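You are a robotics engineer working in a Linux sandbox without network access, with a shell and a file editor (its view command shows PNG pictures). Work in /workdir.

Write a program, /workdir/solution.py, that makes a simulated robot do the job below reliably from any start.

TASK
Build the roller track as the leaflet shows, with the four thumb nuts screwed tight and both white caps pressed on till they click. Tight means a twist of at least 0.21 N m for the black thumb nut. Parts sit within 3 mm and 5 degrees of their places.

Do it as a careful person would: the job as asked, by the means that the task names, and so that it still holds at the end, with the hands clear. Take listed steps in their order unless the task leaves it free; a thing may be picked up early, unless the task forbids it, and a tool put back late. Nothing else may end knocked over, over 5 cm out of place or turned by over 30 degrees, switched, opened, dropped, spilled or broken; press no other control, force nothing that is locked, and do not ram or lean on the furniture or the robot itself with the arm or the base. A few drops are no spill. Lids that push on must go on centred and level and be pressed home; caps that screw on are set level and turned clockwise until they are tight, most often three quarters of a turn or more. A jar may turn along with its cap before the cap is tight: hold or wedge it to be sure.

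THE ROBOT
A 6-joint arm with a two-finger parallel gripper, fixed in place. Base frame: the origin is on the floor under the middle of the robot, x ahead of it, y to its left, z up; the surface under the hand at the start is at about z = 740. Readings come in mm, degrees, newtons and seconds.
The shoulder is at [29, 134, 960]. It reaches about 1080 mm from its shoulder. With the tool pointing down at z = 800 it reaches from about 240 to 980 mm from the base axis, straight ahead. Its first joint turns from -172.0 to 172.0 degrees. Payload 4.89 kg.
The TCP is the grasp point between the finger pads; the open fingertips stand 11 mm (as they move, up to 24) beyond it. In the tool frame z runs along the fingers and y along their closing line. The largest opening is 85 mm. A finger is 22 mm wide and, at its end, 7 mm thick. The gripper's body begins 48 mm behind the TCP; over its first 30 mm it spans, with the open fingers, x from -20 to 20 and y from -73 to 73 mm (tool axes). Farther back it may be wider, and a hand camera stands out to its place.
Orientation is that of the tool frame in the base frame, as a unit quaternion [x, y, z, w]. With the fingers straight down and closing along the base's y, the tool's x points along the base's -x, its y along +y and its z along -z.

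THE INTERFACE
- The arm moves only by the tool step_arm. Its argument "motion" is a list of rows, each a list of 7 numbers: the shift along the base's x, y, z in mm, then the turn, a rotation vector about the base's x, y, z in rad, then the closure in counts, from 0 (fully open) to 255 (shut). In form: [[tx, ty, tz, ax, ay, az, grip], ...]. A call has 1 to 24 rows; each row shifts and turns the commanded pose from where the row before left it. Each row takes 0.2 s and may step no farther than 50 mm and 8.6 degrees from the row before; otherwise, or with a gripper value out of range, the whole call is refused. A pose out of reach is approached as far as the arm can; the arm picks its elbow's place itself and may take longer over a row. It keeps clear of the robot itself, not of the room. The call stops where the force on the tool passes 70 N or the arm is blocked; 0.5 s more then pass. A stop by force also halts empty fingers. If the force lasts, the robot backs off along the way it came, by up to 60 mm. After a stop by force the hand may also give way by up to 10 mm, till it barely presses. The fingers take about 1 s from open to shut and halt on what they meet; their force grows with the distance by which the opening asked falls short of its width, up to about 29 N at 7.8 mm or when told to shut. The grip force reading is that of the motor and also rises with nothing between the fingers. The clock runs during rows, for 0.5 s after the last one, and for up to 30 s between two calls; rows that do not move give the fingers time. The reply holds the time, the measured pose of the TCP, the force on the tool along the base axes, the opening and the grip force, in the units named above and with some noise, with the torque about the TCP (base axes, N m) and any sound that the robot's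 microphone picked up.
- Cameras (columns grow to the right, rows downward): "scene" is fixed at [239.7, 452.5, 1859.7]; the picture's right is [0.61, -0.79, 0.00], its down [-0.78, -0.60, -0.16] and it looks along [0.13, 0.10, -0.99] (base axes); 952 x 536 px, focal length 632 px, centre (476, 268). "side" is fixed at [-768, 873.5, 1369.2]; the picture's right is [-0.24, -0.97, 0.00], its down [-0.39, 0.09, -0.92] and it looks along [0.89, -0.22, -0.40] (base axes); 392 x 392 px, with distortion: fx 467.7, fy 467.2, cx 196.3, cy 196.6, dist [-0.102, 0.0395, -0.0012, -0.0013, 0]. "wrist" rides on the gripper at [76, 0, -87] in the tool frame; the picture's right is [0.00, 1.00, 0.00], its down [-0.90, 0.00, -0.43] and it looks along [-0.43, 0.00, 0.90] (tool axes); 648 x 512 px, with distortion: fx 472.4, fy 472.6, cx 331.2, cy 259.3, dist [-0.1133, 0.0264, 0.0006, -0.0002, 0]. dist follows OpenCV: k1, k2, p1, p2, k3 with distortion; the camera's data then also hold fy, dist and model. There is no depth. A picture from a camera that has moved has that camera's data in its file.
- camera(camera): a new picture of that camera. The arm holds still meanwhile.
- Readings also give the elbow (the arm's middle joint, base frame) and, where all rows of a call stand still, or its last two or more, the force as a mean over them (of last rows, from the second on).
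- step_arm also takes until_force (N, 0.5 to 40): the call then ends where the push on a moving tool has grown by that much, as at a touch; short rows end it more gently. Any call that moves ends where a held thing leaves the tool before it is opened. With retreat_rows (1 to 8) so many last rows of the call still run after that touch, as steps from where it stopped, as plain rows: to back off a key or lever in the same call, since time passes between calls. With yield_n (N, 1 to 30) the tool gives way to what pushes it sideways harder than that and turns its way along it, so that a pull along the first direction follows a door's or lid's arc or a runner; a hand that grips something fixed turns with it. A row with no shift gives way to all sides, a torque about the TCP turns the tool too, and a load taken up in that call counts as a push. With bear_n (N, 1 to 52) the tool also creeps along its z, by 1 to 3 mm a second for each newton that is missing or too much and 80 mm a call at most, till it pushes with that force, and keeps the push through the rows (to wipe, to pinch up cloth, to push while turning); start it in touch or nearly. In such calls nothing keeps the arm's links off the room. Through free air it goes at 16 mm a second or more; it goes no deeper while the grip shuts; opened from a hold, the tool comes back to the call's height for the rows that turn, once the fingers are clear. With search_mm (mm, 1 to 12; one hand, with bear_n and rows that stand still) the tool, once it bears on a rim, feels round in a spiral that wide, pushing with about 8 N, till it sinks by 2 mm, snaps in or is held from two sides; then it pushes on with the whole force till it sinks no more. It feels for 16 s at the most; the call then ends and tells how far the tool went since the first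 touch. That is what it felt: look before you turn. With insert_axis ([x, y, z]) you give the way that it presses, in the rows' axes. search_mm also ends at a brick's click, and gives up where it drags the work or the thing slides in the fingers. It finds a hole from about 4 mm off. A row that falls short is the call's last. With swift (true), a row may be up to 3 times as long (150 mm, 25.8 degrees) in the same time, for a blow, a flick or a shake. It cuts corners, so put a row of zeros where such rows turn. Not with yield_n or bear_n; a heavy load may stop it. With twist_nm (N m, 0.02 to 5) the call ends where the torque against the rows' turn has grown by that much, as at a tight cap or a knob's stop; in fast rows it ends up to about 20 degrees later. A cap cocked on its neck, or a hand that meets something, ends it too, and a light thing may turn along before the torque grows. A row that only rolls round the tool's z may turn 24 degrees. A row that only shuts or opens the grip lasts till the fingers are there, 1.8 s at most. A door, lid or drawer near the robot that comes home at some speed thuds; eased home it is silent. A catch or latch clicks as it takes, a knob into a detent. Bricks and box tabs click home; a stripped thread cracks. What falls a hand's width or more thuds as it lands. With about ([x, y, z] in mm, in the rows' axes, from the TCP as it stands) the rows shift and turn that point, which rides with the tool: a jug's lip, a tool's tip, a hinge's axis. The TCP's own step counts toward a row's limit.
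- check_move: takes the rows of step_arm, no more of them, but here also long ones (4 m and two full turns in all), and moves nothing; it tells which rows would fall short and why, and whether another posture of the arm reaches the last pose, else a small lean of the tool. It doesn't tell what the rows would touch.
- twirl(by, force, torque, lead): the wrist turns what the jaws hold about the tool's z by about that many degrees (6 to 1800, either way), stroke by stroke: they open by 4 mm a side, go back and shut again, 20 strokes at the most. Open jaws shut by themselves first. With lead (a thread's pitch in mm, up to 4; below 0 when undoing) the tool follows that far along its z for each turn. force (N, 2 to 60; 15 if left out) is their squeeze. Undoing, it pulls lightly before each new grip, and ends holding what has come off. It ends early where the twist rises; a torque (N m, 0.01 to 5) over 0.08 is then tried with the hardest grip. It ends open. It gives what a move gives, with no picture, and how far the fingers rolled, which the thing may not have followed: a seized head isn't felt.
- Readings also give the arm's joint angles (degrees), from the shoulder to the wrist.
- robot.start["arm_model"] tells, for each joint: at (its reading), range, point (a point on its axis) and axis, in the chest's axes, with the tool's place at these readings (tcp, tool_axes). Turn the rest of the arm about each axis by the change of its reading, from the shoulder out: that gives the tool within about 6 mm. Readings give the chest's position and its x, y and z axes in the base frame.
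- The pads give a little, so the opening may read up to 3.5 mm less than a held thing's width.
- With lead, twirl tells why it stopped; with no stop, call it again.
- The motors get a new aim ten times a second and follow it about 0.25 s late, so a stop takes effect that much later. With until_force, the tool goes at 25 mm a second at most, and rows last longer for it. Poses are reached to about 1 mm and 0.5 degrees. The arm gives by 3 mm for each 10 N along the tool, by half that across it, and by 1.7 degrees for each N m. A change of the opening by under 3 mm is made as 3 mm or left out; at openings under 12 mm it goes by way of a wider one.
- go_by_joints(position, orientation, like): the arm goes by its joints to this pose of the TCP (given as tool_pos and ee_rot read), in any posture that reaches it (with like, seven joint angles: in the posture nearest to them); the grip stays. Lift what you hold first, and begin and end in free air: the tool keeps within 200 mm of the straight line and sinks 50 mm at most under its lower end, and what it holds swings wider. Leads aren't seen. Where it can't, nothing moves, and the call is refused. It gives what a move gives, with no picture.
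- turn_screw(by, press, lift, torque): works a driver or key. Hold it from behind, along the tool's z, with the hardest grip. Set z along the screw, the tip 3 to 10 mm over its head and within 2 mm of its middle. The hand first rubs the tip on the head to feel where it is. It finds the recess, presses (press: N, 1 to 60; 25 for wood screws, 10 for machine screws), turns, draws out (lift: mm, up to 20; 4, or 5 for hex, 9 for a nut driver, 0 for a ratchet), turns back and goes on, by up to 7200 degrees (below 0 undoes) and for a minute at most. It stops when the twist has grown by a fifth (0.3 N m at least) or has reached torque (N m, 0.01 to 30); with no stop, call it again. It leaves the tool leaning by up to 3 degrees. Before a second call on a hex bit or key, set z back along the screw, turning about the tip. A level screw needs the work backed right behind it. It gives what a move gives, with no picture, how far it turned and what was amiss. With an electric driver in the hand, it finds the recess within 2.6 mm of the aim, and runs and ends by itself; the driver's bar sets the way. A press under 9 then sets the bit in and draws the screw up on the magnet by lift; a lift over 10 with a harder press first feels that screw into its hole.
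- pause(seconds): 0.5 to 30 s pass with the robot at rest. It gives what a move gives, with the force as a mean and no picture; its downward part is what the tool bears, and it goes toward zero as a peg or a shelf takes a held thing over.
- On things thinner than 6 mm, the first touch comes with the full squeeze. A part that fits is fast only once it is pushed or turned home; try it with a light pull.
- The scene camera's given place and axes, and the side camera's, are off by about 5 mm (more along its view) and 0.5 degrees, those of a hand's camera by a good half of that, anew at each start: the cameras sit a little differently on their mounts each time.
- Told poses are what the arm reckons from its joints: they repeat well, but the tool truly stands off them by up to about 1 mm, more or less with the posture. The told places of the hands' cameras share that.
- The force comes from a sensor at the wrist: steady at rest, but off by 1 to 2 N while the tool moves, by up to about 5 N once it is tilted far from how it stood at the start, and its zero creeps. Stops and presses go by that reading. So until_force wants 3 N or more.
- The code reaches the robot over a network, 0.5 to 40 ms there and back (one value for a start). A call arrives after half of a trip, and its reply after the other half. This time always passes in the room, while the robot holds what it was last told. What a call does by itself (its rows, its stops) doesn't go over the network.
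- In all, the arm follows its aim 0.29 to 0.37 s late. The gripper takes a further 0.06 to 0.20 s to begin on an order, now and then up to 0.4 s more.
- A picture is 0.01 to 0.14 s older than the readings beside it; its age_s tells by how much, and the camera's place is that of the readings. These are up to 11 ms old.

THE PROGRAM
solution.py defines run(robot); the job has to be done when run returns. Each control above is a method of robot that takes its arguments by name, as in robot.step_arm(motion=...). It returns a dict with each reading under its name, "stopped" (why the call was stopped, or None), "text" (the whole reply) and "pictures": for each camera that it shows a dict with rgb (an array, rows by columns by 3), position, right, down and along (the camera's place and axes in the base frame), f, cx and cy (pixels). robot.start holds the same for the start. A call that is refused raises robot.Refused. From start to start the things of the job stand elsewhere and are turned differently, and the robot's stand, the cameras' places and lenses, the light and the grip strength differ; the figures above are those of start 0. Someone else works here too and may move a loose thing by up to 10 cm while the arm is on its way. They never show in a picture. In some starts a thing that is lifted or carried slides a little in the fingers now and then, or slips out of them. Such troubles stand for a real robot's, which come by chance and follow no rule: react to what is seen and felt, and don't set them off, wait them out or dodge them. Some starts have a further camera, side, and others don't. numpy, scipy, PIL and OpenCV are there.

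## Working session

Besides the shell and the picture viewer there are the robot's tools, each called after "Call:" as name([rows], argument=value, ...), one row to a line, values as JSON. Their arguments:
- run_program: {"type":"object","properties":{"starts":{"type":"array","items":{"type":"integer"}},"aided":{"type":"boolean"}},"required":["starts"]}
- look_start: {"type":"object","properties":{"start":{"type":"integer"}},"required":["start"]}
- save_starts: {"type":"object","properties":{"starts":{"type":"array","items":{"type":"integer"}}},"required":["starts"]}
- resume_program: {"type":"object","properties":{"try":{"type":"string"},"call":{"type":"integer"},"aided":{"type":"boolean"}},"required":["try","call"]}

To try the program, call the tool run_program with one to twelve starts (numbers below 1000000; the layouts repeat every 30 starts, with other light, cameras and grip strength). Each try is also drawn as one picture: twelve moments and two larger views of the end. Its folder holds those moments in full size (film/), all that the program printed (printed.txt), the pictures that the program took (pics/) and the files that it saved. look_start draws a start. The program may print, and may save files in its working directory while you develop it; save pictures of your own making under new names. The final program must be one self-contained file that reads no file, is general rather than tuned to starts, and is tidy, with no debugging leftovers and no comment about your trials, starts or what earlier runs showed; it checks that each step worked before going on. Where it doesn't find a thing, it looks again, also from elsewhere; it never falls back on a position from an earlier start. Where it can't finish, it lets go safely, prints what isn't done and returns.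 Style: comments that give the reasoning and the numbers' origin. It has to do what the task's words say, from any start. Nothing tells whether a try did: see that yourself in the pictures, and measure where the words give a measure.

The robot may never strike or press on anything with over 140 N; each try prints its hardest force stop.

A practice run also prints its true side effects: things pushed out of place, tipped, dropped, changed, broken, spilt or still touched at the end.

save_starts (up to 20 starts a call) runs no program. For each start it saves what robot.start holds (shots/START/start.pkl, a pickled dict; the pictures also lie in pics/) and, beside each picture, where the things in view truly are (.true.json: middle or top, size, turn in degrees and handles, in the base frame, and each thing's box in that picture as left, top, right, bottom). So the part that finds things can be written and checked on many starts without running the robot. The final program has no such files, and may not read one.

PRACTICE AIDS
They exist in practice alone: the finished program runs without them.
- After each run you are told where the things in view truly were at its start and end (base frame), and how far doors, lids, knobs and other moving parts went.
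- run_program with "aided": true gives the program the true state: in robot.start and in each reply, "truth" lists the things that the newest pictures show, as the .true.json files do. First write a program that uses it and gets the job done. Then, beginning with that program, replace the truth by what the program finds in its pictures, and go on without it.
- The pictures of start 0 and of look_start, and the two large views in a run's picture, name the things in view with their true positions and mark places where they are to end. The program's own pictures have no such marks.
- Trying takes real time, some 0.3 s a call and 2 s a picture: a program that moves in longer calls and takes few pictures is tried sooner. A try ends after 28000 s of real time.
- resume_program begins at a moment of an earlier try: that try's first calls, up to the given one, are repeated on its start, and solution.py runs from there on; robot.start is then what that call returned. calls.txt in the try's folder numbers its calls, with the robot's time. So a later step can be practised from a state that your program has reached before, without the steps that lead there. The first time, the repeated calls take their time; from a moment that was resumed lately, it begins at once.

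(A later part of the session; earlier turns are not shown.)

```bash
cd /workdir && cat src/p1*.py src/p2*.py
```

```text
"""Builds the roller track: rails, rollers, guide bars, thumb nuts, end stop and caps, in the leaflet's order.

The scene camera only shows where the mat lies. All else is measured with the wrist camera, by fitting
the edges of simple models of the parts to pictures from several sides. Parts are set in by feel, and
each step is checked, by sight or by force, before the next. After any trouble the table is looked at
anew and the step is tried again.
"""
import contextlib
import functools
import itertools

import cv2
import numpy as np
from scipy.spatial.transform import Rotation

# ---------------------------------------------------------------------------------------------
# Geometry (mm and degrees throughout)
# ---------------------------------------------------------------------------------------------

X, Y, Z = np.eye(3)


def unit(v):
    return v / np.maximum(np.linalg.norm(v, axis=-1, keepdims=True), 1e-12)


def cross(a, b):
    """As np.cross for two vectors, but many times faster."""
    return np.array([a[1] * b[2] - a[2] * b[1], a[2] * b[0] - a[0] * b[2], a[0] * b[1] - a[1] * b[0]])


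def rotation(vector):
    """The matrix of a rotation vector in degrees."""
    return cv2.Rodrigues(np.radians(np.asarray(vector, float)))[0]


def rotation_vector(R):
    return np.degrees(Rotation.from_matrix(R).as_rotvec())


def level(v):
    """The level direction of a vector."""
    return unit(v * [1, 1, 0])


def angle(a, b):
    return np.degrees(np.arctan2(np.linalg.norm(cross(a, b)), a @ b))


def bearing(a, b):
    """The turn about the vertical that leads from direction a to direction b."""
    return np.degrees(np.arctan2(cross(a, b)[2], a[:2] @ b[:2]))


def swing(a, b):
    """The least rotation that takes direction a to direction b."""
    axis = cross(a, b)
    if np.linalg.norm(axis) < 1e-9:
        axis = cross(a, X if abs(a[0]) < 0.9 else Y)
    return rotation(unit(axis) * angle(a, b))


def axes(x, z):
    """The frame with this z, and its x as near to the given x as can be."""
    y = unit(cross(z, x))
    return np.column_stack([cross(y, z), y, z])


def ramp(value, low, high):
    return np.clip((value - low) / (high - low), 0, 1)


class Pose:
    """A place p and axes R. Calling it takes points from its own frame to the outer one."""

    def __init__(self, p=(0, 0, 0), R=np.eye(3)):
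        self.p, self.R = np.array(p, float), np.array(R, float)

    def __call__(self, points):
        return np.asarray(points, float) @ self.R.T + self.p

    def __matmul__(self, other):
        return Pose(self(other.p), self.R @ other.R)

    def inv(self):
        return Pose(-self.R.T @ self.p, self.R.T)

    def shifted(self, by):
        return Pose(self.p + by, self.R)

    def turned(self, R, about):
        return Pose(about + R @ (self.p - about), R @ self.R)

    def nudged(self, x):
        """Moved along (x[:3]) and turned about (x[3:]) its own axes."""
        return self @ Pose(x[:3], rotation(x[3:]))


def box(xs, ys, zs):
    return np.array(list(itertools.product(xs, ys, zs)), float)


def ring(radius, z, x=0, y=0):
    a = np.linspace(0, 2 * np.pi, 32, endpoint=False)
    return np.column_stack([x + radius * np.cos(a), y + radius * np.sin(a), np.full(32, z)])


def rectangle(xs, ys, z):
    return box(xs, ys, [z])[[0, 1, 3, 2]]


def lathe(*profile):
    """The corners of a round body about z, from (radius, z) pairs."""
    return np.vstack([ring(radius, z) for radius, z in profile])


def box_distance(points, pose, half):
    outside = np.abs((points - pose.p) @ pose.R) - half
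    return np.linalg.norm(np.maximum(outside, 0), axis=-1) + np.minimum(outside.max(-1), 0)


def within(points, xs, ys):
    return (xs[0] < points[..., 0]) & (points[..., 0] < xs[1]) & (ys[0] < points[..., 1]) & (points[..., 1] < ys[1])


def tilt(pose, up=Z):
    return angle(pose.R[:, 2], up)

# ---------------------------------------------------------------------------------------------
# The kit and the hand, as measured in close pictures
# ---------------------------------------------------------------------------------------------

# The plate's frame: origin in the middle of its top, x towards the two pins, y towards the leaflet.
PLATE = (155.5, 97.5)
MAT_X, MAT_Y = (-430, 430), (-225, 115)
TABLE_X, TABLE_Y = (-600, 600), (-260, 600)
MAT_Z, TABLE_Z = -14, -26
PLATE_OVER_FLOOR = 766                  # the table's 740 and the 26 above
STUD_X, STUD_Y, STUD_TOP = 140, 85, 49
PIN_Y, PIN_TOP = 28, 55
NOTCHES = (-112.5, -67.5, -22.5, 22.5, 67.5, 112.5)


def turns(axis, *degrees):
    return [rotation(axis * d) for d in degrees]


def both(first, then):
    return [b @ a for a in first for b in then]


class Kind:
    """One sort of part. Its frame is at its middle, with z up as it is mounted and x lengthwise.

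    band     the range of z in which the pads are to hold it; they always close along its y
    holds    the places along it at which it may be held, towards the camera's side of the hand
    lies     the rotations in which it may be found lying
    alike    the rotations that leave it the same
    axis     the axis that it is round about, if any
    core     if its colour can't be told at its outline: how far that is shrunk towards its middle to take it
    hulls    the convex pieces that make its outline
    creases  closed lines on its faces, each with the face's normal; holes the same for dark patches
    """

    def __init__(self, name, colour, count, size, band, lies, alike, holds=(0,), axis=None, core=None,
                 hulls=None, creases=(), holes=()):
        self.name, self.colour, self.count, self.half = name, colour, count, np.array(size) / 2
        self.band, self.holds, self.lies, self.alike, self.axis, self.core = band, holds, lies, alike, axis, core
        self.corners = box(*zip(-self.half, self.half))
        self.hulls, self.creases, self.holes = hulls or [self.corners], creases, holes
        self.points = np.vstack(self.hulls)
        self.width = size[1]

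    def lying(self, R):
        """The part turned so and resting on the ground, in the frame of an upright one."""
        return Pose(Z * (-(self.points @ R[2]).min() - self.half[2]), R)


def block(name, colour, count, size, hole_x, notches=(), **more):
    x, y, z = np.array(size) / 2
    holes = [(ring(4.7, side * z, end * hole_x), side * Z) for side in (1, -1) for end in (1, -1)]
    creases = [(rectangle((-x, x), (-y, y), side * z), side * Z) for side in (1, -1)]
    creases += [(rectangle((-x, x), (-z, z), side * y)[:, [0, 2, 1]], side * Y) for side in (1, -1)]
    # A notch runs in by 11 from the rail's +y side. It is 12 wide at the top and 8.6 below, and 12 deep.
    for at, side in itertools.product(notches, (1, -1)):
        creases += [(box([at + 6 * side], (y - 10, y - 3), [z]), Z), (box([at + 4.3 * side], [y], (z - 3, z - 10)), Y)]
    return Kind(name, colour, count, size, creases=creases, holes=holes, **more)


def end_ring(end):
    """The upper side of the black ring, 3 wide, at one end of a roller's tube."""
    arc = ring(12.5, 71 * end)[np.arange(-5, 6), ::-1]
    return np.vstack([arc, arc[::-1] + 3 * end * X]), Z


END_FOR_END = turns(Z, 0, 180)
ANY_SPIN = turns(Z, *range(0, 360, 15))
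ANY_WAY_UP = turns(X, 0, 180) + both(turns(X, 45, 90), ANY_SPIN[::3])
RAIL = block("rail", "blue", 2, (304, 18, 24), STUD_X, NOTCHES, band=(-6, 12), holds=(0, 45, -45),
             lies=both(turns(X, 0, 90, -90, 180), END_FOR_END), alike=turns(Z, 0))
BAR = block("guide bar", "yellow", 2, (304, 18, 16), STUD_X, band=(0, 8), holds=(0, 45, -45),
            lies=turns(X, 0, 90), alike=END_FOR_END)
STOP = block("end stop", "red", 1, (90, 16, 46), PIN_Y, band=(10, 23),
             lies=turns(X, 0, 90), alike=both(END_FOR_END, turns(X, 0, 180)))
NUT = Kind("thumb nut", "black", 4, (29.5, 29.5, 16), band=(-3, 8), lies=ANY_WAY_UP, alike=ANY_SPIN, axis=Z,
           hulls=[lathe((14.75, -3), (14.75, 8)), lathe((8, -8), (8, -3))],
           holes=[(ring(4.25, 8), Z), (ring(4.25, -8), -Z)])
# A cap's shaded sides take on the mat's green, and a roller's flanks mirror what is round it.
CAP = Kind("cap", "white", 2, (16, 16, 17), band=(-8.5, 5.5), holds=(0, 5), lies=ANY_WAY_UP, alike=ANY_SPIN, axis=Z,
           core=0.3, hulls=[lathe((8, -8.5), (8, 5.5), (5, 8.5))], holes=[(ring(4.2, -8.5), -Z)])
ROLLER = Kind("roller", "steel", 6, (172, 25, 25), band=(-7, 7), lies=turns(X, 0), axis=X, core=(0.9, 0.3, 0.3),
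              alike=both(END_FOR_END, turns(X, 0, *range(-30, 31, 4))), holes=[end_ring(1), end_ring(-1)],
              hulls=[lathe((12.5, -71), (12.5, 71))[:, ::-1], lathe((4, -86), (4, 86))[:, ::-1]])
KINDS = (RAIL, BAR, STOP, ROLLER, NUT, CAP)
BASE = Kind("base plate", "grey", 1, (2 * PLATE[0], 2 * PLATE[1], -MAT_Z), band=None, lies=None, alike=None,
            hulls=[rectangle((-PLATE[0], PLATE[0]), (-PLATE[1], PLATE[1]), 0)])       # its top, whose edges are sharp


def solids(*spans):
    """(middle, half sizes) of boxes that are given by their ranges in x, y and z."""
    return [(Pose(np.mean(span, 1)), np.ptp(span, axis=1) / 2) for span in spans]


# The table, the mat and the cradle's two wooden sides stay put; the plate, with its posts, can slide.
FURNITURE = solids((TABLE_X, TABLE_Y, (TABLE_Z - 80, TABLE_Z)), (MAT_X, MAT_Y, (-60, MAT_Z)),
                   *[((x - 4, x + 4), (-210, 100), (MAT_Z, 5)) for x in (225, 385)])
POSTS = [(x * STUD_X, y * STUD_Y, STUD_TOP) for x in (1, -1) for y in (1, -1)]
POSTS += [(STUD_X, y * PIN_Y, PIN_TOP) for y in (1, -1)]
# All that the finished track can hide of the plate's edges: rails with bars, nuts, and the end stop.
TRACK = [box((-152, 152), (y - 9, y + 9), (0, 40)) for y in (STUD_Y, -STUD_Y)]
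TRACK += [box((x - 15, x + 15), (y - 15, y + 15), (45, 56)) for x, y, _ in POSTS[:4]]
TRACK += [box((STUD_X - 8, STUD_X + 8), (-45, 45), (0, 63))]
FITTINGS = solids(((-PLATE[0], PLATE[0]), (-PLATE[1], PLATE[1]), (-60, 0)),
                  *[((x - 4, x + 4), (y - 4, y + 4), (0, top)) for x, y, top in POSTS])

STEEPEST = 67                           # leaning farther, the gripper's body meets the table

# The wrist camera in the tool's frame, as the robot tells it.
CAMERA = Pose((76.4, 0.05, -86.7), [[0, -0.90266, -0.43036], [1, 0, 0], [0, -0.43036, 0.90266]])


def tip_length(opening):
    """How far the fingertips stand beyond the TCP: they swing on links 57 mm long."""
    return 24.5 - 57.15 + np.sqrt(57.15 ** 2 - (opening / 2 - 6.1) ** 2)


def finger_hulls(opening):
    """Pad, back, knuckle and links of both fingers, each as the corners of a sheared box."""
    h, t = opening / 2, tip_length(opening)

    def piece(width, z0, ys0, z1, ys1):
        return np.vstack([box((-width, width), ys0, [z0]), box((-width, width), ys1, [z1])])

    pieces = [piece(11, t, (h, h + 7), t - 38, (h, h + 7)),
              piece(8, t - 5, (h + 7, h + 12), t - 38, (h + 7, h + 16)),
              piece(20, t - 36, (h + 1, h + 19), t - 52, (h + 1, h + 19)),
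              piece(20, t - 46, (h + 3, h + 33), -85, (8, 52 + h / 2))]
    return [corners * [1, side, 1] for side in (1, -1) for corners in pieces]


def fill(corners, spacing):
    """Points on the skin of a sheared box, at most `spacing` apart."""
    grid = corners.reshape(2, 2, 2, 3)
    for axis in range(3):
        first, last = np.split(grid, 2, axis)
        n = int(np.linalg.norm(last - first, axis=-1).max() / spacing) + 2
        grid = np.concatenate([first + t * (last - first) for t in np.linspace(0, 1, n)], axis)
    skin = np.ones(grid.shape[:3], bool)
    skin[1:-1, 1:-1, 1:-1] = False
    return grid[skin]


@functools.lru_cache(None)
def finger_points(opening):
    # Pads and backs come near the studs, 8 thick, so their points lie closer than that.
    return np.vstack([fill(hull, 6 if i % 4 < 2 else 14) for i, hull in enumerate(finger_hulls(opening))])


# Balls (x, y, z, radius) round the gripper's body, the camera and the wrist, in the tool's frame.
HAND_BALLS = np.array([[0, 0, -115, 42], [0, 0, -150, 42], [0, 0, -190, 48], [0, 0, -242, 62],
                       [85, 0, -105, 32], [50, 0, -130, 25]], float)
```

```bash
cd /workdir && cat src/p4*.py src/p6*.py
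```

```text
# ---------------------------------------------------------------------------------------------
# The arm
# ---------------------------------------------------------------------------------------------

class Trouble(Exception):
    """A step did not go as it should."""


TROUBLES = (Trouble, ValueError, cv2.error)     # a fit to a picture that shows nothing can fail in the numbers


class Arm:
    """Moves, and what the arm can reach.

    The arm misses its commanded pose by up to 2 mm: steadily within one place, but with 0.3 mm of
    scatter from move to move. So `aim`, the pose that the commands lead to, is carried along from
    row to row, and mended by the mean of the misses since the last long move."""

    # From arm_model: the wrist's middle lies 242 behind the TCP and 134 beside the plane of the
    # arm, a link of 100 joins it to the forearm, and upper arm and forearm span 817 when straight.
    HAND, SIDE, LINK = 242, 134, 100
    STRETCH = (185, 810)
    ROLL = 160                          # the last joint turns 175 either way

    def __init__(self, robot):
        self.robot = robot
        self.hub = np.add(robot.start["chest position"], robot.start["arm_model"]["point"][0])
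        self.closure, self.sounds = 0, []
        self.read(robot.start)
        self.aim, self.readings = self.at, 1

    def read(self, reply):
        self.at = Pose(reply["tool_pos"], Rotation.from_quat(reply["ee_rot"]).as_matrix())
        self.opening = reply["opening"]
        self.force, self.torque = np.array(reply["ft_force"]), np.array(reply["ft_torque"])
        self.stopped, self.short = reply["stopped"], "out of reach" in reply["text"]
        if reply.get("heard"):
            self.sounds.append(reply["heard"])

    def wrist(self, p, z):
        """The wrist link's direction, the forearm's end and the arm's stretch for a TCP at p along z."""
        w = p - self.HAND * z - self.hub
        heading = np.arctan2(w[1], w[0]) - np.arcsin(min(1, self.SIDE / np.hypot(w[0], w[1])))
        side = np.array([-np.sin(heading), np.cos(heading), 0])
        link = unit(cross(side, z))
        end = w + self.LINK * link - self.SIDE * side
        return link, self.hub + end, np.linalg.norm(end)

    def roll(self, pose):
        link = self.wrist(pose.p, pose.R[:, 2])[0]
        return np.degrees(np.arctan2(-link @ pose.R[:, 1], link @ pose.R[:, 0]))

    def with_roll(self, p, z, roll):
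        return Pose(p, rotation(z * roll) @ axes(self.wrist(p, z)[0], z))

    def reaches(self, pose, slack=0):
        """slack: so many mm and degrees of the reserve in the limits may be used up."""
        _, end, stretch = self.wrist(pose.p, pose.R[:, 2])
        on_stand = end[2] < self.hub[2] - 95 and np.linalg.norm((end - self.hub)[:2]) < 195 - slack    # by check_move
        return (self.STRETCH[0] - slack < stretch < self.STRETCH[1] + slack
                and abs(self.roll(pose)) < self.ROLL + slack and not on_stand)

    def balls(self, pose, opening):
        """Middles and radii of points and balls that cover the hand and the wrist's joints."""
        link, end, _ = self.wrist(pose.p, pose.R[:, 2])
        fingers = finger_points(round(opening))
        joint = pose.p - self.HAND * pose.R[:, 2] + self.LINK * link
        return (np.vstack([pose(fingers), pose(HAND_BALLS[:, :3]), joint, end]),
                np.concatenate([np.zeros(len(fingers)), HAND_BALLS[:, 3], [62, 62]]))

    def send(self, rows, **options):
        """Runs rows, 24 to a call, till they end or the arm stops."""
        for i in range(0, len(rows), 24):
            motion = [[*map(float, row), self.closure] for row in rows[i:i + 24]]
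            try:
                self.read(self.robot.step_arm(motion=motion, **options))
            except self.robot.Refused as refusal:
                raise Trouble(f"a move was refused: {refusal}") from None
            if self.stopped or self.short:
                self.aim = self.at
                if "left the tool" in (self.stopped or ""):
                    raise Trouble("the part has slipped out of the fingers")
                return
            for row in rows[i:i + 24]:
                self.aim = Pose(self.aim.p + row[:3], rotation(np.degrees(row[3:])) @ self.aim.R)

    def rows(self, poses, step, turn=8.5):
        rows, last = [], self.aim
        for pose in poses:
            shift, twist = pose.p - last.p, rotation_vector(pose.R @ last.R.T)
            n = int(max(np.linalg.norm(shift) / step, np.linalg.norm(twist) / turn)) + 1
            rows += [np.concatenate([shift, np.radians(twist)]) / n] * n
            last = pose
        return rows

    def mend(self):
        self.readings += 1
        self.aim = self.aim.shifted((self.at.p - self.aim.p) / self.readings)

    def move(self, *poses, step=45):
        """Through free air. The last row stands still, as the arm follows its aim 0.35 s late."""
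        rows = self.rows(poses, step)
        self.send(rows + [np.zeros(6)])
        if np.linalg.norm(self.at.p - poses[-1].p) > 8:
            self.aim = self.at
            raise Trouble(f"the arm fell short: {self.stopped or 'out of reach'}")
        if np.linalg.norm(np.abs(rows).sum(0) * [1, 1, 1, 600, 600, 600]) > 70:
            self.aim, self.readings = self.at, 0
        self.mend()

    def feel(self, pose, force, step=3):
        """Straight towards a pose till the push has grown by `force`. Tells whether it has."""
        start = self.aim
        self.send(self.rows([pose], step), until_force=force)
        if self.stopped:                # the commanded pose stays on the line, as far along as the tool got
            way = unit(pose.p - start.p)
            self.aim = pose.shifted(way * (way @ (self.at.p - pose.p)))
        else:
            self.mend()
        return bool(self.stopped)

    def bear(self, force, search=None, drag=None):
        """Presses straight down, feeling round in a spiral as wide as `search` or drawing along by `drag`.
        That can leave the commanded pose some mm off the tool, which only the next move shows."""
        rows = [np.zeros(6)] * 3 + ([] if drag is None else [np.r_[drag / 6, 0, 0, 0]] * 6)
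        self.send(rows, bear_n=force, insert_axis=[0, 0, -1], **({"search_mm": search} if search else {}))
        self.aim, self.readings = self.at, 0

    def rest(self):
        """Stands still, which gives the force as a mean."""
        self.send([np.zeros(6)] * 2)

    def grip(self, opening):
        """The opening falls evenly from 85 at count 0; asking for 0 gives the firmest hold."""
        closure = int(round(255 * (1 - opening / 85)))
        if closure != self.closure:
            self.closure = closure
            self.rest()

    def picture(self, mount):
        reply = self.robot.camera(camera="wrist")
        view = View(reply["pictures"]["wrist"], self.opening, mount)
        self.at = view.tool             # the picture's axes have one more digit than ee_rot
        self.aim = Pose(self.aim.p, self.at.R)
        return view


# ---------------------------------------------------------------------------------------------
# Taking parts up and putting them down
# ---------------------------------------------------------------------------------------------

def way_out(tool):
    """The direction in which the hand comes and goes: as near to straight up as the pads allow."""
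    y = tool.R[:, 1]
    return unit(Z - y * y[2])


def grasps(kind, floors, pitches=None):
    """(cost, the tool's pose in the part's frame) for the ways to hold a part. floors lists, in the
    part's frame, each way that is up while it is held, and how far the pads must keep above its foot."""
    low, high = kind.band
    line = np.linspace(low, high, 15)[:, None] * Z
    pitches = pitches or (range(-180, 180, 5) if kind.axis is Z else range(-40, 41, 10))
    for pitch, side, along, depth in itertools.product(pitches, (1, -1), kind.holds, (1, -2, -4.5)):
        z = rotation(Y * pitch) @ -Z
        if any(angle(-z, up) > STEEPEST for up, _ in floors):
            continue
        x = cross(side * Y, z)
        middle = -side * along * X
        tip = middle + (low + high) / 2 * Z + ((high - low) / 2 + depth) * z
        for up, gap in floors * 2:
            lowest = tip @ up - 11 * abs(x @ up) - (kind.width / 2 + 5) * abs(up[1])
            tip += up * [1, 0, 1] / (1 - up[1] ** 2) * max(0, (kind.points @ up).min() + gap - lowest)
        covered = (((line + middle - tip) @ z < 0) & (np.abs((line + middle - tip) @ x) < 11)).mean()
        if covered > 0.3:
            cost = 30 * (1 - covered) + 20 * bool(along) + 5 * (1 - depth)
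            yield cost, Pose(tip - tip_length(kind.width) * z, np.column_stack([x, side * Y, z]))


class Handling(Bench):
    """Goals are lists of (cost, pose) for a part; a grasp is the tool's pose in the part's frame."""

    HOVER = 45
    BERTH = 1.5                         # that the fingers keep from other things, where they can

    def __init__(self, robot):
        super().__init__(robot)
        self.failed = []                # poses of the hand in which it did not get hold of a part
        self.berth = self.BERTH

    def hand_cost(self, tool, rise):
        """What speaks against this pose of the hand, or None where it or the way to it is out of reach."""
        lean, slack = tilt(tool, -Z), 5 * bool(self.held)       # a part is never held quite as it was planned
        poses = [tool.shifted(rise * way) for way in (0, Z, way_out(tool))]
        if lean > STEEPEST + slack or not all(self.arm.reaches(pose, slack) for pose in poses):
            return None
        roll = abs(self.arm.roll(tool))
        tried = sum(np.linalg.norm(tool.p - other.p) < 8 and np.abs(tool.R - other.R).max() < 0.2
                    for other in self.failed)
        return lean + lean ** 2 / 100 + 0.04 * roll + 0.1 * max(0, roll - 120) + 25 * tried

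    def room(self, tool, part, margins):
        """The first of the margins by which the jaws can stand wider than the part on their way in.
        Once it is held there is less choice, and the fingers feel their way."""
        least = -3 if self.held else self.berth
        if self.clearance(tool, part.kind.width, part) < min(least, 0):     # the tips swing forward as they shut
            return None
        for margin in margins:
            if all(self.clearance(tool.shifted(h * way_out(tool)), part.kind.width + margin, part) > least
                   for h in (0, 12, 30)):
                return margin
        return None

    def best_goal(self, part, grasp, goals, rise):
        """The best of the goals for a part that is held so, with the hand's cost added, or None."""
        options = [(cost, self.hand_cost(goal @ grasp, rise), goal) for cost, goal in goals]
        options = sorted(((cost + more, goal) for cost, more, goal in options if more is not None), key=lambda o: o[0])
        return next((option for option in options[:40] if self.room(option[1] @ grasp, part, (5,))), None)

    def plan(self, part, goals, rise, gap=3, ways=None):
        """The best (part's pose, grasp, margin) that also leads to one of the goals, or None."""
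        up = goals[0][1].R[2]
        kind, options = part.kind, []
        # A hand that must lean across a block can take it askew, with wider jaws: the pads tip it square.
        for spin, skew in itertools.product(kind.alike, (0, 7, -7, 14, -14, 21, -21) if kind.axis is None else (0,)):
            pose = part.pose @ Pose(R=spin @ rotation(X * skew))
            margins = [m for m in (16, 11, 7, 4) if m >= 4 + 2 * np.ptp(kind.band) * np.sin(np.radians(abs(skew)))]
            for cost, grasp in ways or grasps(kind, [(pose.R[2], 2.2), (up, gap)]):
                more = self.hand_cost(pose @ grasp, self.HOVER)
                if more is not None:
                    cost += more + 4 * abs(skew)
                    options.append((cost, angle(-grasp.R[:, 2], up), pose, grasp, margins or [16]))
        best, placings = (np.inf, None), {}
        for cost, least, pose, grasp, margins in sorted(options, key=lambda option: option[0] + option[1]):
            if cost + least > best[0]:
                break
            key = tuple(np.round([*grasp.p, *grasp.R[:, 0]], 1))
            if placings.get(key, True) and (margin := self.room(pose @ grasp, part, margins)):
                if key not in placings:
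                    placings[key] = self.best_goal(part, grasp, goals, rise)
                if placings[key] and (total := cost + placings[key][0] + 80 / margin) < best[0]:
                    best = total, (pose, grasp, margin)
        return best[1]

    def ease(self, tool, force, way, stages):
        """Comes up to a pose against `way`, by feel and in stages, each of which mends the aim.
        Tells whether it touched something."""
        return any(self.arm.feel(tool.shifted(height * way), force, 4) for height in stages)

    def rise(self):
        """Goes up by feel, so that nothing is dragged along. Tells whether the hand came free.
        8 N is well over the weight of any part, and less than it takes to lift the plate."""
        return not self.arm.feel(self.aloft(self.arm.aim).shifted(Z), 8, 20)

    def holding(self, kind):
        """The pads give by up to 3.5; a block that sits askew between them reads up to 2.5 wider."""
        return -4.5 < self.arm.opening - kind.width < 3

    def take(self, part, pose, grasp, margin):
        """Grips the part and lifts it."""
        arm, kind, tool = self.arm, part.kind, pose @ grasp
        way = way_out(tool)
        self.travel(tool.shifted(self.HOVER * way))
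        view = arm.picture(self.mount)
        there = squared(kind, pose) if kind.axis is X else part.pose
        if likeliest(kind, [fit(kind, there, [view], (1,) * 6, NARROW)], [view])[0] < 0.45:
            self.failed.append(tool)
            raise Trouble(f"the {kind.name} is no longer where it was")
        arm.grip(kind.width + margin)
        blocked = self.ease(tool, 6, way, (20, 8, 0)) and way @ (arm.at.p - tool.p) > 2.5
        if not blocked:
            arm.grip(0)
        if blocked or not self.holding(kind):
            self.failed.append(tool)
            self.let_go(kind, margin)
            raise Trouble(f"the fingers did not get round the {kind.name}")
        # The pads turn the part square to them and bring it to their middle.
        held = arm.at.inv() @ pose
        held = held.turned(swing(held.R[:, 1], grasp.R[1]), held(grasp.p * [1, 0, 0]))
        part.pose, self.held, self.grasp = pose, part, held.shifted(-held(grasp.p * [1, 0, 0])[1] * Y)
        if not (self.rise() or self.rise()):        # a block that binds on a post often comes at the second pull
            self.failed.append(tool)
            raise Trouble(f"the {kind.name} is caught on something")

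    def has_slid(self):
        """Looks how the part sits in the fingers, and notes a change. A block can slide and turn in the
        plane of the pads. A round part hangs from its middle, so it only slides down; of the shiny
        roller one picture can't tell that, and it is left to be felt."""
        kind, view = self.held.kind, self.arm.picture(self.mount)
        spread = (0.01 if kind is BAR else 8, 0.3, 8, 0.2, 10, 0.1)     # a bar shows no mark along its length
        if kind.axis is not None:
            spread = (0.01, 0.3, 8, 0.01, 0.01, 0.01)
        guess = view.tool @ self.grasp
        agreement, pose = likeliest(kind, [fit(kind, guess, [view], spread, r) for r in (NARROW, WIDE)], [view])
        if agreement < 0.3 or not self.holding(kind):
            raise Trouble(f"the {kind.name} is not in the fingers as it should be")
        slid = np.linalg.norm(pose(kind.corners) - guess(kind.corners), axis=1).max()
        if slid > 1.8 and kind is not ROLLER:       # a picture is good to about 0.5
            self.grasp = view.tool.inv() @ pose
            return True
        return False

    def release(self, kind, margin):
        if self.held:
            self.held.pose, self.held = self.arm.at @ self.grasp, None
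        self.arm.grip(kind.width + margin)

    def let_go(self, kind, margin=7):
        """Opens just enough and withdraws."""
        self.release(kind, margin)
        if self.arm.feel(self.arm.aim.shifted(25 * way_out(self.arm.aim)), 8, 10):
            raise Trouble(f"the fingers did not come off the {kind.name}")

    def bring(self, goals, rise):
        """Carries the held part to `rise` over the best goal and looks at it again.
        Gives that goal, and the tool's pose for it."""
        for _ in range(3):
            option = self.best_goal(self.held, self.grasp.inv(), goals, rise)
            if option is None:
                raise Trouble(f"the {self.held.kind.name} can't be brought to its place as it is held")
            goal = option[1]
            self.travel((goal @ self.grasp.inv()).shifted(rise * Z))
            if not self.has_slid():
                break
        return goal, goal @ self.grasp.inv()

    def spots(self, part, count):
        """Upright poses on the mat, near the part and the robot and with room all round."""
        kind = part.kind
        grid = box(np.arange(-410, 200, 15), np.arange(-205, 100, 15), [MAT_Z + kind.half[2]])
        places, found = self.table(grid), []
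        for yaw in (0,) if kind.axis is Z else (0, 90):
            skin = grid[:, None] + fill(kind.corners, 25) @ rotation(Z * yaw).T
            room = np.min([box_distance(self.table(skin), *solid) for solid in self.obstacles(part)[2:]], (0, 2))
            edge = np.minimum(skin[..., :2] - [MAT_X[0], MAT_Y[0]], [MAT_X[1], MAT_Y[1]] - skin[..., :2]).min((1, 2))
            costs = (0.02 * np.linalg.norm(places - part.pose.p, axis=1) + 0.3 * np.maximum(60 - room, 0)
                     + 0.3 * np.maximum(40 - edge, 0) + 0.03 * np.linalg.norm(places - self.arm.hub, axis=1))
            found += [(cost, Pose(place, self.table.R @ rotation(Z * yaw)))
                      for cost, place, free in zip(costs, places, (room > 15) & (edge > 3)) if free]
        chosen = []
        for cost, pose in sorted(found, key=lambda spot: spot[0]):
            if len(chosen) < count and all(np.linalg.norm(pose.p - other.p) > 40 for _, other in chosen):
                chosen.append((cost, pose))
        return chosen

    def shift(self, part, goals, gap, rise=30):
        """Sets a part down on one of the goals on the mat, still holding it. Tells whether there was a way."""
        plan = goals and self.plan(part, goals, rise, gap)
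        if plan:
            self.take(part, *plan)
            self.ease(self.bring(goals, rise)[1], 3.5, Z, (12, 3, -2))
        return bool(plan)

    @contextlib.contextmanager
    def stand_in(self, part, depth):
        """Puts a plain block in the stead of a fallen one, with its z up as it lies and its y the way
        that it has to fall. It is to be held by its top `depth` mm."""
        kind, (_, y, z), on_side = part.kind, part.pose.R.T, tilt(part.pose) < 135
        up, fall = (np.sign(y[2]) * y, -z) if on_side else (-z, y)
        size = 2 * kind.half[[0, 2, 1] if on_side else [0, 1, 2]]
        plain = Kind(kind.name, kind.colour, 1, size, band=(size[2] / 2 - depth, size[2] / 2), lies=[],
                     alike=turns(Z, 0) if on_side and kind is RAIL else END_FOR_END)
        other = Part(plain, Pose(part.pose.p, axes(cross(fall, up), up)))
        inside = other.pose.inv() @ part.pose
        self.parts[self.parts.index(part)] = other
        try:
            yield other
        finally:
            self.parts[self.parts.index(other)] = part
            part.pose = other.pose @ inside

    def topple(self, part):
        """Turns a rail or bar on to its next face. The pads can't get under it, so it is taken by its
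        top and stood on one edge, leaning as far as the lower finger has room. The jaws loosen, and
        the hand draws away on an arc round that edge."""
        # At 45 degrees a block that is higher than wide falls by itself. A rail on its side is wider
        # than high, so the upper pad has to push it over, from a deeper and closer hold.
        depth, lean, slack = (7, 30, 2) if part.kind is RAIL and tilt(part.pose) < 135 else (4.5, 45, 4)
        spots, roll = self.spots(part, 12), rotation(X * -lean)
        with self.stand_in(part, depth) as other:
            _, width, height = 2 * other.kind.half
            lift = -(other.kind.corners @ roll[2]).min() - part.kind.half[2]
            goals = [(cost, spot @ Pose(lift * Z, end @ roll)) for cost, spot in spots for end in END_FOR_END]
            if not self.shift(other, goals, -np.inf, 70):           # reach is needed for the drawing away
                return False
            self.release(other.kind, slack)
            spoke = np.array([0, -width, height - depth])           # from the edge to the upper pad's tip
            arc = np.linspace(0, np.degrees(np.arctan2(width, height)) + 15 - lean, 6)      # 15 past the balance
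            poses = [self.arm.aim.shifted(other.pose.R @ (R @ spoke - spoke)) for R in turns(-X, *arc[1:])]
            away = poses[-1].shifted(12 * (level(other.pose.R[:, 1]) + Z))
            self.arm.send(self.arm.rows(poses + [away], 3), until_force=10)
            self.let_go(other.kind, 8)
        return True

    def upend(self, part):
        """The end stop lies too flat to be toppled. It is stood on its end, from where it can be turned upright."""
        goals = [(cost, spot @ STOP.lying(R)) for cost, spot in self.spots(part, 3)
                 for R in both(turns(Y, -90), turns(Z, *range(0, 360, 30)))]
        with self.stand_in(part, 12) as other:
            if not self.shift(other, goals, 2.2):
                return False
            self.let_go(other.kind)
        return True

    def restage(self, part):
        """Brings a part a step nearer to standing upright and handy on the mat, if there is a way. A turn about
        the closing line is limited to some 120 degrees, so one that is upside down goes by way of its side."""
        kind = part.kind
        if kind in (RAIL, BAR) and tilt(part.pose) > 45:
            return self.topple(part)
        if kind is STOP and abs(part.pose.R[2, 1]) > 0.7 and not self.upend(part):
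            return False
        spots = self.spots(part, 3)
        upright = [Pose(R=spin) for spin in (kind.alike if kind.axis is Z else END_FOR_END)]
        # On its side, its top is to point across or towards the robot, from where it is then taken.
        on_side = [kind.lying(R) for R in both(turns(Y, -90), turns(Z, *range(0, 181, 30)))]
        # Where the leaning pads' corners would meet the mat first, the part is let go just above it.
        for lies, fall in itertools.product([upright, on_side] if kind.axis is Z else [upright], (0, 6)):
            goals = [(cost, (spot @ lie).shifted(fall * Z)) for cost, spot in spots for lie in lies]
            if self.shift(part, goals, 2.2 - fall):
                self.let_go(kind)
                return True
        return False

    def fetch(self, kind, goals, rise, ways=None):
        """Finds a loose part and takes it so that it can be brought to one of the goals. Where none
        can be had, the table is looked at from other sides, and the fingers make do with less room."""
        headings, self.berth = [0, 25, -25], self.BERTH
        for _ in range(7):
            awkward = []
            for part in self.loose(kind):
                plan = tilt(part.pose) < (8 if kind.axis is Z else 45) and self.plan(part, goals, rise, 3, ways)
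                if plan:
                    self.take(part, *plan)
                    return part
                awkward.append(part)
                if self.on_plate(part):
                    break
            if not any(map(self.restage, awkward)):
                if not headings:
                    break
                self.survey(self.overview(headings.pop(0)))
                self.berth -= 1.5 * bool(awkward)
        raise Trouble(f"there is no {kind.name} that can be taken")

    def recover(self):
        """After trouble: what is still in the fingers goes back where it lay, unless it is caught,
        and the hand gets clear. Anything may have moved, so all is looked at anew."""
        arm, part = self.arm, self.held
        self.stale = True
        arm.rest()
        if part and not self.holding(part.kind):
            under = arm.at @ self.grasp
            self.lost = Part(part.kind, Pose(self.ground(under.p) + part.kind.half[2] * Z, axes(under.R[:, 0], Z)))
            self.held = None
        elif part:
            if self.rise():
                tool = part.pose @ self.grasp.inv()
                self.travel(tool.shifted(40 * Z))
                self.ease(tool, 4, Z, (12, 0))
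            self.lost = part
            self.let_go(part.kind)
        if not self.rise():
            arm.grip(min(85, arm.opening + 12))
            if not self.rise():
                raise Trouble("the hand is caught")
        self.follow_plate()
```

```bash
cd /workdir && cat src/p7*.py; cat dev/stuck_x.py
```

```text
# ---------------------------------------------------------------------------------------------
# The leaflet's steps
# ---------------------------------------------------------------------------------------------

def seat(x, y, z, yaw=0):
    """A part's place in the plate's frame."""
    return Pose((x, y, z), rotation(Z * yaw))


def misses(kind, pose, place, inset=0):
    """How far a part's two ends, or points so far in from them, are off; in the frame of its place."""
    ends = np.outer((1, -1), X * (kind.half[0] - inset) * (kind.axis is not Z))
    return (place.inv() @ pose)(ends) - ends


class Job(Handling):
    """Each kind of part has a way to be put on, which gives the part, and a way to be finished and checked."""

    LEAD = 1.25                         # M8
    RUN_DOWN = 2180                     # degrees: a nut set on its stud has 7.6 mm to go
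    TIGHT = 0.21
    INSET = 35                          # from a block's end, where the fingertips are clear of the post

    def press(self, point, force, drag=None):
        """Presses down on a point with the shut fingertips, and gives how far above it they ended. With
        a drag, they first draw the thing along by that much and then feel round, which loosens a wedged one."""
        arm, tool = self.arm, self.fingertip(point)
        arm.grip(0)
        self.travel(self.aloft(tool))
        if arm.feel(tool.shifted(-4 * Z), 4):
            if drag is not None:
                arm.bear(force / 2, drag=drag)
            arm.bear(force, search=None if drag is None else 2)
        left = arm.at.p[2] - tool.p[2]
        arm.send([np.r_[10 * Z, 0, 0, 0]] * 3 + [np.zeros(6)] * 2)      # pressing, the aim lies up to 20 under the tool
        arm.aim = arm.at
        return left

    def occupant(self, kind, place):
        """The pose of a part of this kind that is seen in its place or on its way into it, or None."""
        views = self.close_views(kind, place)
        heights = (0, 15, 30, 45) if kind.axis is None else (0, 7)
        agreement, pose = measure(kind, [place.shifted(height * Z) for height in heights], views)
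        agreement, pose = likeliest(kind, [pose, fit(kind, place, views, FREE, NARROW)], views)
        pose = squared(kind, pose)
        off = misses(kind, pose, place)
        beside = np.abs(off[:, :2]).max(1)
        near = beside.min() < 10 if kind.axis is None else beside.max() < 3     # a block may hang on one post
        return pose if agreement > 0.5 and near and tilt(pose) < 20 and -4 < off[:, 2].min() < 50 else None

    # Rails, guide bars and the end stop go down over two posts; rollers into two notches.

    def sink(self, tool, short, force):
        """Brings the held part down to a pose. Only where it sticks more than `short` above that does
        the hand feel round; at the bottom that would just drag the plate."""
        for attempt in range(5):
            if attempt < 2:
                self.arm.feel(tool.shifted(-3 * Z), 4, 2.5)
            else:
                self.arm.bear(force, search=4)
            if self.arm.at.p[2] - tool.p[2] < short:
                break

    def put_block(self, kind, place):
        drop = (PIN_TOP if kind is STOP else STUD_TOP) - (self.plate.inv()(place.p)[2] - kind.half[2])
        # Where the upright hand can't reach, the part is leaned towards the robot. Its holes, 1.4
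        # wider than the posts, then take only the posts' ends, and it slides the rest of the way.
        entry = place.shifted(drop * Z)
        goals = [(3 * lean, entry.turned(rotation(self.plate.R[:, 0] * lean), entry(-kind.half[2] * Z)) @ Pose(R=spin))
                 for lean in ([0] if kind is STOP else [0, *range(3, 16)]) for spin in kind.alike]
        part = self.fetch(kind, goals, 15)
        goal, tool = self.bring(goals, 15)
        self.ease(tool, 5, Z, (8, 3))
        if tilt(goal) > 1:
            self.peck(tool)
        else:
            self.sink(tool.shifted(-drop * Z), 5, 10)
        if tool.p[2] - self.arm.at.p[2] < 4.5:
            raise Trouble(f"the {kind.name} did not find the posts")
        self.let_go(kind, 10)
        return part

    def peck(self, tool):
        """Tries for the posts with light touches, 1.5 apart as that is how far the holes' chamfers
        reach. A firm push would wedge a leaning part."""
        for offset in sorted(box((0, 1.5, -1.5), (0, 1.5, -1.5, 3, -3), [0]), key=np.linalg.norm):
            over = tool.shifted(self.plate.R @ offset)
            self.arm.move(over.shifted(4 * Z))
            self.arm.feel(over.shifted(-10 * Z), 3.5, 1.5)
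            if tool.p[2] - self.arm.at.p[2] > 4.5:
                return
            self.arm.move(over.shifted(4 * Z))

    def put_roller(self, _, place):
        goals = [(0, place @ Pose(R=spin)) for spin in END_FOR_END]
        part = self.fetch(ROLLER, goals, 35)
        _, tool = self.bring(goals, 35)
        self.ease(tool, 4, Z, (28, 20))
        self.sink(tool, 3, 6)
        if self.arm.at.p[2] - tool.p[2] > 7:        # the notches are 12 deep
            raise Trouble("the roller did not sink into its notches")
        self.let_go(ROLLER)
        return part

    def settle(self, part, place):
        """Sees that a part is down in its place. A block that has stuck is pressed on its higher end.
        One that doesn't yield, or whose end has dropped beside its post, is taken off again."""
        kind, where = part.kind, self.plate.inv() @ place
        for attempt in range(5):
            pose = self.occupant(kind, place)
            part.pose = pose or place
            if pose is None:
                self.lost = part
                break
            height = misses(kind, pose, place, self.INSET)[:, 2].max()
            if np.abs(misses(kind, pose, place)[:, :2]).max() < 3 and height < (4 if kind is ROLLER else 2):
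                return
            if kind is ROLLER:
                break
            self.follow_plate()         # it may be the plate that is off
            place = self.plate @ where
            off = misses(kind, pose, place, self.INSET)
            if attempt == 4 or np.abs(off[:, :2]).max() > 10:
                self.restage(part)
                break
            high = off[:, 2].argmax()
            spot, drag = place([(1, -1)[high] * (kind.half[0] - self.INSET), 0, kind.half[2]]), -off[high] * [1, 1, 0]
            self.press(spot - place.R @ drag, 12, place.R @ drag)
        raise Trouble(f"the {kind.name} is not down in its place")

    # Thumb nuts

    def stroke(self, place):
        """A grasp of a nut, and the yaws through which it can turn it clockwise. The hand stands
        upright where it reaches; else it leans, and swings round the stud like a spanner."""
        options, nut = [], next((part for part in self.parts if part.is_same(Part(NUT, place))), None)
        for pitch in (0, 15, 25, 32):
            for _, grasp in sorted(grasps(NUT, [(Z, 3)], [pitch]), key=lambda way: way[0])[:2]:
                runs = [[]]
                for yaw in range(360, -360, -8):
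                    tool = place @ Pose(R=rotation(Z * yaw)) @ grasp
                    if self.hand_cost(tool, 30) is not None and self.clearance(tool, NUT.width + 9, nut) > 1.5:
                        runs[-1].append(yaw)
                    else:
                        runs.append([])
                options.append((grasp, max(runs, key=len)))
            grasp, yaws = max(options, key=lambda option: len(option[1]))
            if len(yaws) > 12:
                break
        if len(yaws) < 5:
            raise Trouble("the hand can't turn a nut on this stud")
        return grasp, yaws

    def put_nut(self, _, place):
        grasp, yaws = self.stroke(place)
        goals = [(0, place @ Pose(R=rotation(Z * yaws[0])))]
        part = self.fetch(NUT, goals, 30, [(0, grasp)])
        _, tool = self.bring(goals, 30)
        if not self.ease(tool, 5, Z, (20, 12)) and not self.arm.feel(tool, 5, 1.5):
            raise Trouble("the nut did not meet its stud")
        self.release(NUT, 9)            # the stud has centred the nut, so its pose now shows the stud's true axis
        return part

    def screw(self, part, place):
        arm = self.arm
        grasp, yaws = self.stroke(place)
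        axis, top = part.pose.p[:2], place.p[2] + self.LEAD * self.RUN_DOWN / 360

        def at(yaw, more=0):
            z = max(place.p[2], top - self.LEAD * (part.turned + more) / 360)
            return Pose([*axis, z], place.R @ rotation(Z * yaw)) @ grasp

        def go_back(yaw):
            arm.grip(NUT.width + 9)
            arm.move(*[at(back) for back in yaws[::-1] if back > yaw or back == yaws[0]])

        if np.linalg.norm(arm.at.p - at(yaws[0]).p) > 10:
            self.travel(at(yaws[0]).shifted(30 * Z))
            arm.grip(NUT.width + 9)
            if self.ease(at(yaws[0]), 5, Z, (15, 5, 0)):
                raise Trouble("the fingers did not get round the nut on its stud")
        yaw, tries = yaws[0], 0
        while part.turned < self.RUN_DOWN + 720:
            go_back(yaw)
            arm.grip(0)
            if not self.holding(NUT):
                part.mounted = False
                self.let_go(NUT, 9)
                raise Trouble("the nut is not on its stud")
            near = part.turned + yaws[0] - yaws[-1] > self.RUN_DOWN - 200
            arm.send(arm.rows([at(yaw, yaws[0] - yaw) for yaw in yaws[1:]], 10), twist_nm=0.15 if near else 0.3)
            stiff = bool(arm.stopped)
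            yaw = min(range(yaws[-1], yaws[0] + 1), key=lambda yaw: np.linalg.norm(at(yaw).R - arm.at.R))
            part.turned += yaws[0] - yaw
            if not part.mounted and (part.turned > 500 or stiff):
                if not arm.feel(arm.aim.shifted(4 * Z), 4, 1):
                    arm.feel(arm.aim.shifted(-6 * Z), 4, 1)
                    self.let_go(NUT, 9)
                    raise Trouble("the nut has not caught its thread")
                part.mounted = True
            if stiff or part.turned > self.RUN_DOWN + 100:
                go_back(yaw)
                twist, yaw = self.tighten(at, yaws)
                tries += twist > 0.1
                if twist > self.TIGHT + (0.04 if tries < 8 else 0.01):      # the sensor's noise is 0.02
                    self.let_go(NUT, 9)
                    if part.turned < self.RUN_DOWN - 400:
                        raise Trouble("the nut is stuck above the guide bar")
                    return
                part.turned += yaws[0] - yaw
        self.let_go(NUT, 9)
        raise Trouble("the nut does not get tight")

    def tighten(self, at, yaws):
        """Turns on in small steps till the twist is well over what is asked, or the pads have slid
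        over a corner of the nut, which is all that they can give. No stop by torque is used, as the
        hand springs back after one. Gives the greatest twist and the yaw reached, with the jaws open."""
        arm, axis = self.arm, (at(0).p + at(180).p) / 2

        def moment():
            return (arm.torque + cross((arm.at.p - axis) / 1000, arm.force))[2]

        zero = moment()
        arm.grip(0)
        steps, twists = np.arange(yaws[0] - 3, max(yaws[0] - 45, yaws[-1]), -3), []
        for yaw in steps:
            arm.send(arm.rows([at(yaw)], 10) + [np.zeros(6)] * 2)
            twists.append(moment())
            if twists[-1] - zero > 0.33:
                break
        arm.grip(NUT.width + 9)
        # The sensor's zero changes with the hand's turn, so it is taken before and after.
        return max(twists - np.linspace(zero, moment(), len(twists) + 1)[1:]), yaw

    # Caps

    def put_cap(self, _, place):
        arm = self.arm
        goals = [(0, place @ Pose(R=spin)) for spin in CAP.alike]
        part = self.fetch(CAP, goals, 30)
        _, tool = self.bring(goals, 30)
        self.ease(tool, 5, Z, (20, 12))
        arm.sounds.clear()
        arm.bear(10, search=3)
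        if arm.at.p[2] - tool.p[2] > 7.5:
            raise Trouble("the cap did not find its pin")
        self.let_go(CAP)
        return part

    def click(self, _, place):
        """The pads slide at some 13 N and a push fit may want 24, so the fingertips press the cap home.
        It must have been heard to click, and its top must be felt at the right height."""
        for force in (30, 40):
            if abs(self.press(place(CAP.half[2] * Z), force)) < 2 and self.arm.sounds:
                return
        raise Trouble("the cap has not clicked home")

    # The whole

    def steps(self):
        """(name, kind, seat) in the leaflet's order. The rails' notches open towards each other."""
        sides = ((1, "far"), (-1, "near"))
        return ([(f"{name} rail", RAIL, seat(0, side * STUD_Y, 12, 90 + 90 * side)) for side, name in sides]
                + [(f"roller {i + 1}", ROLLER, seat(x, 0, 16, 90)) for i, x in enumerate(NOTCHES)]
                + [(f"{name} guide bar", BAR, seat(0, side * STUD_Y, 32)) for side, name in sides]
                + [(f"thumb nut {i + 1}", NUT, seat(x * STUD_X, y * STUD_Y, 48))
                   for i, (x, y) in enumerate(((-1, -1), (1, -1), (1, 1), (-1, 1)))]
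                + [("end stop", STOP, seat(STUD_X, 0, 23, 90))]
                + [(f"{name} cap", CAP, seat(STUD_X, side * PIN_Y, 54.5)) for side, name in sides])

    def mount_part(self, name, kind, where):
        """One step, tried till it has worked. A part that has slipped may have fallen into its
        place, so after trouble that is looked at first."""
        put = {ROLLER: self.put_roller, NUT: self.put_nut, CAP: self.put_cap}.get(kind, self.put_block)
        finish = {NUT: self.screw, CAP: self.click}.get(kind, self.settle)
        part, troubled = None, False
        for _ in range(12):
            try:
                if troubled:
                    self.recover()
                if troubled and not (part and part.mounted):
                    pose = self.occupant(kind, self.plate @ where)
                    part = pose and Part(kind, pose)
                    if part:
                        self.parts, self.lost = [other for other in self.parts if other.mounted] + [part], None
                part = part or put(kind, self.plate @ where)
                finish(part, self.plate @ where)
                part.pose, part.mounted = self.plate @ where, True
                self.follow_plate()
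                return
            except TROUBLES as trouble:
                print(f"{name}: {trouble}")
                troubled = True
        raise Trouble(f"the {name} could not be fitted")


def run(robot):
    job = Job(robot)
    steps = job.steps()
    try:
        job.survey(job.find_plate())
        while steps:
            job.mount_part(*steps[0])
            steps.pop(0)
        print("The roller track is built.")
    except TROUBLES as trouble:
        print(f"Stopped, as {trouble}. Not done: {', '.join(name for name, _, _ in steps)}.")
        if job.plate is not None:
            with contextlib.suppress(*TROUBLES):
                job.recover()
from harness import *
import replay
def adopt(robot,run,mounted):
    old=replay.rebuild(run,mounted)
    spy=Spy(robot); r=robot.step_arm(motion=[[0,0,0,0,0,0,0]])
    spy.start={**r,'chest position':np.zeros(3),'arm_model':{'point':[old.arm.hub]}}
    job=Job(spy); STATE['job']=job
    job.plate=job.table=Pose(old.plate.p,old.plate.R); job.mount=Pose(old.mount.p,old.mount.R)
    for name,kind,where in job.steps()[:mounted]:
        part=Part(kind,job.plate@where); part.mounted=True; job.parts.append(part)
    job.bias=job.glance()[1].inv()@job.plate
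    return job
def finish(job,i):
    name,kind,where=job.steps()[i]; part=Part(kind,job.plate@where); job.parts.append(part)
    try: job.settle(part,job.plate@where); say('settled',ploc(part.pose))
    except Trouble as e: say(e,ploc(part.pose))
    return part
def sabotage(job,aside,depth,end):
    def put(kind,place):
        if 'put_block' not in vars(job): return Job.put_block(job,kind,place)
        del job.put_block
        h=PIN_Y if kind is STOP else STUD_X
        bad=place.turned(rotation(Z*np.degrees(aside/2/h)),place([end*h,0,0]))
        drop=(PIN_TOP if kind is STOP else STUD_TOP)-(job.plate.inv()(place.p)[2]-kind.half[2])
        job.sink=lambda tool,short,force: (job.arm.feel(tool.shifted(max(drop-depth,0)*Z),6,2.5), job.arm.bear(8) if job.arm.stopped and aside<12 and aside>-12 else 0)
        try: return Job.put_block(job,kind,bad)
        finally: del job.sink
    job.put_block=put
def series(robot,cases):
    job=begin(robot); job.survey(job.find_plate())
    for i,case in cases:
        name,kind,where=job.steps()[i]; log('##### STEP',i,name,case); say('--',name,case); sabotage(job,*case)
        try: job.mount_part(name,kind,where); checkpoint(job,str(i))
        except Exception as e: log(traceback.format_exc()); print('FAILED',repr(e)); break
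```

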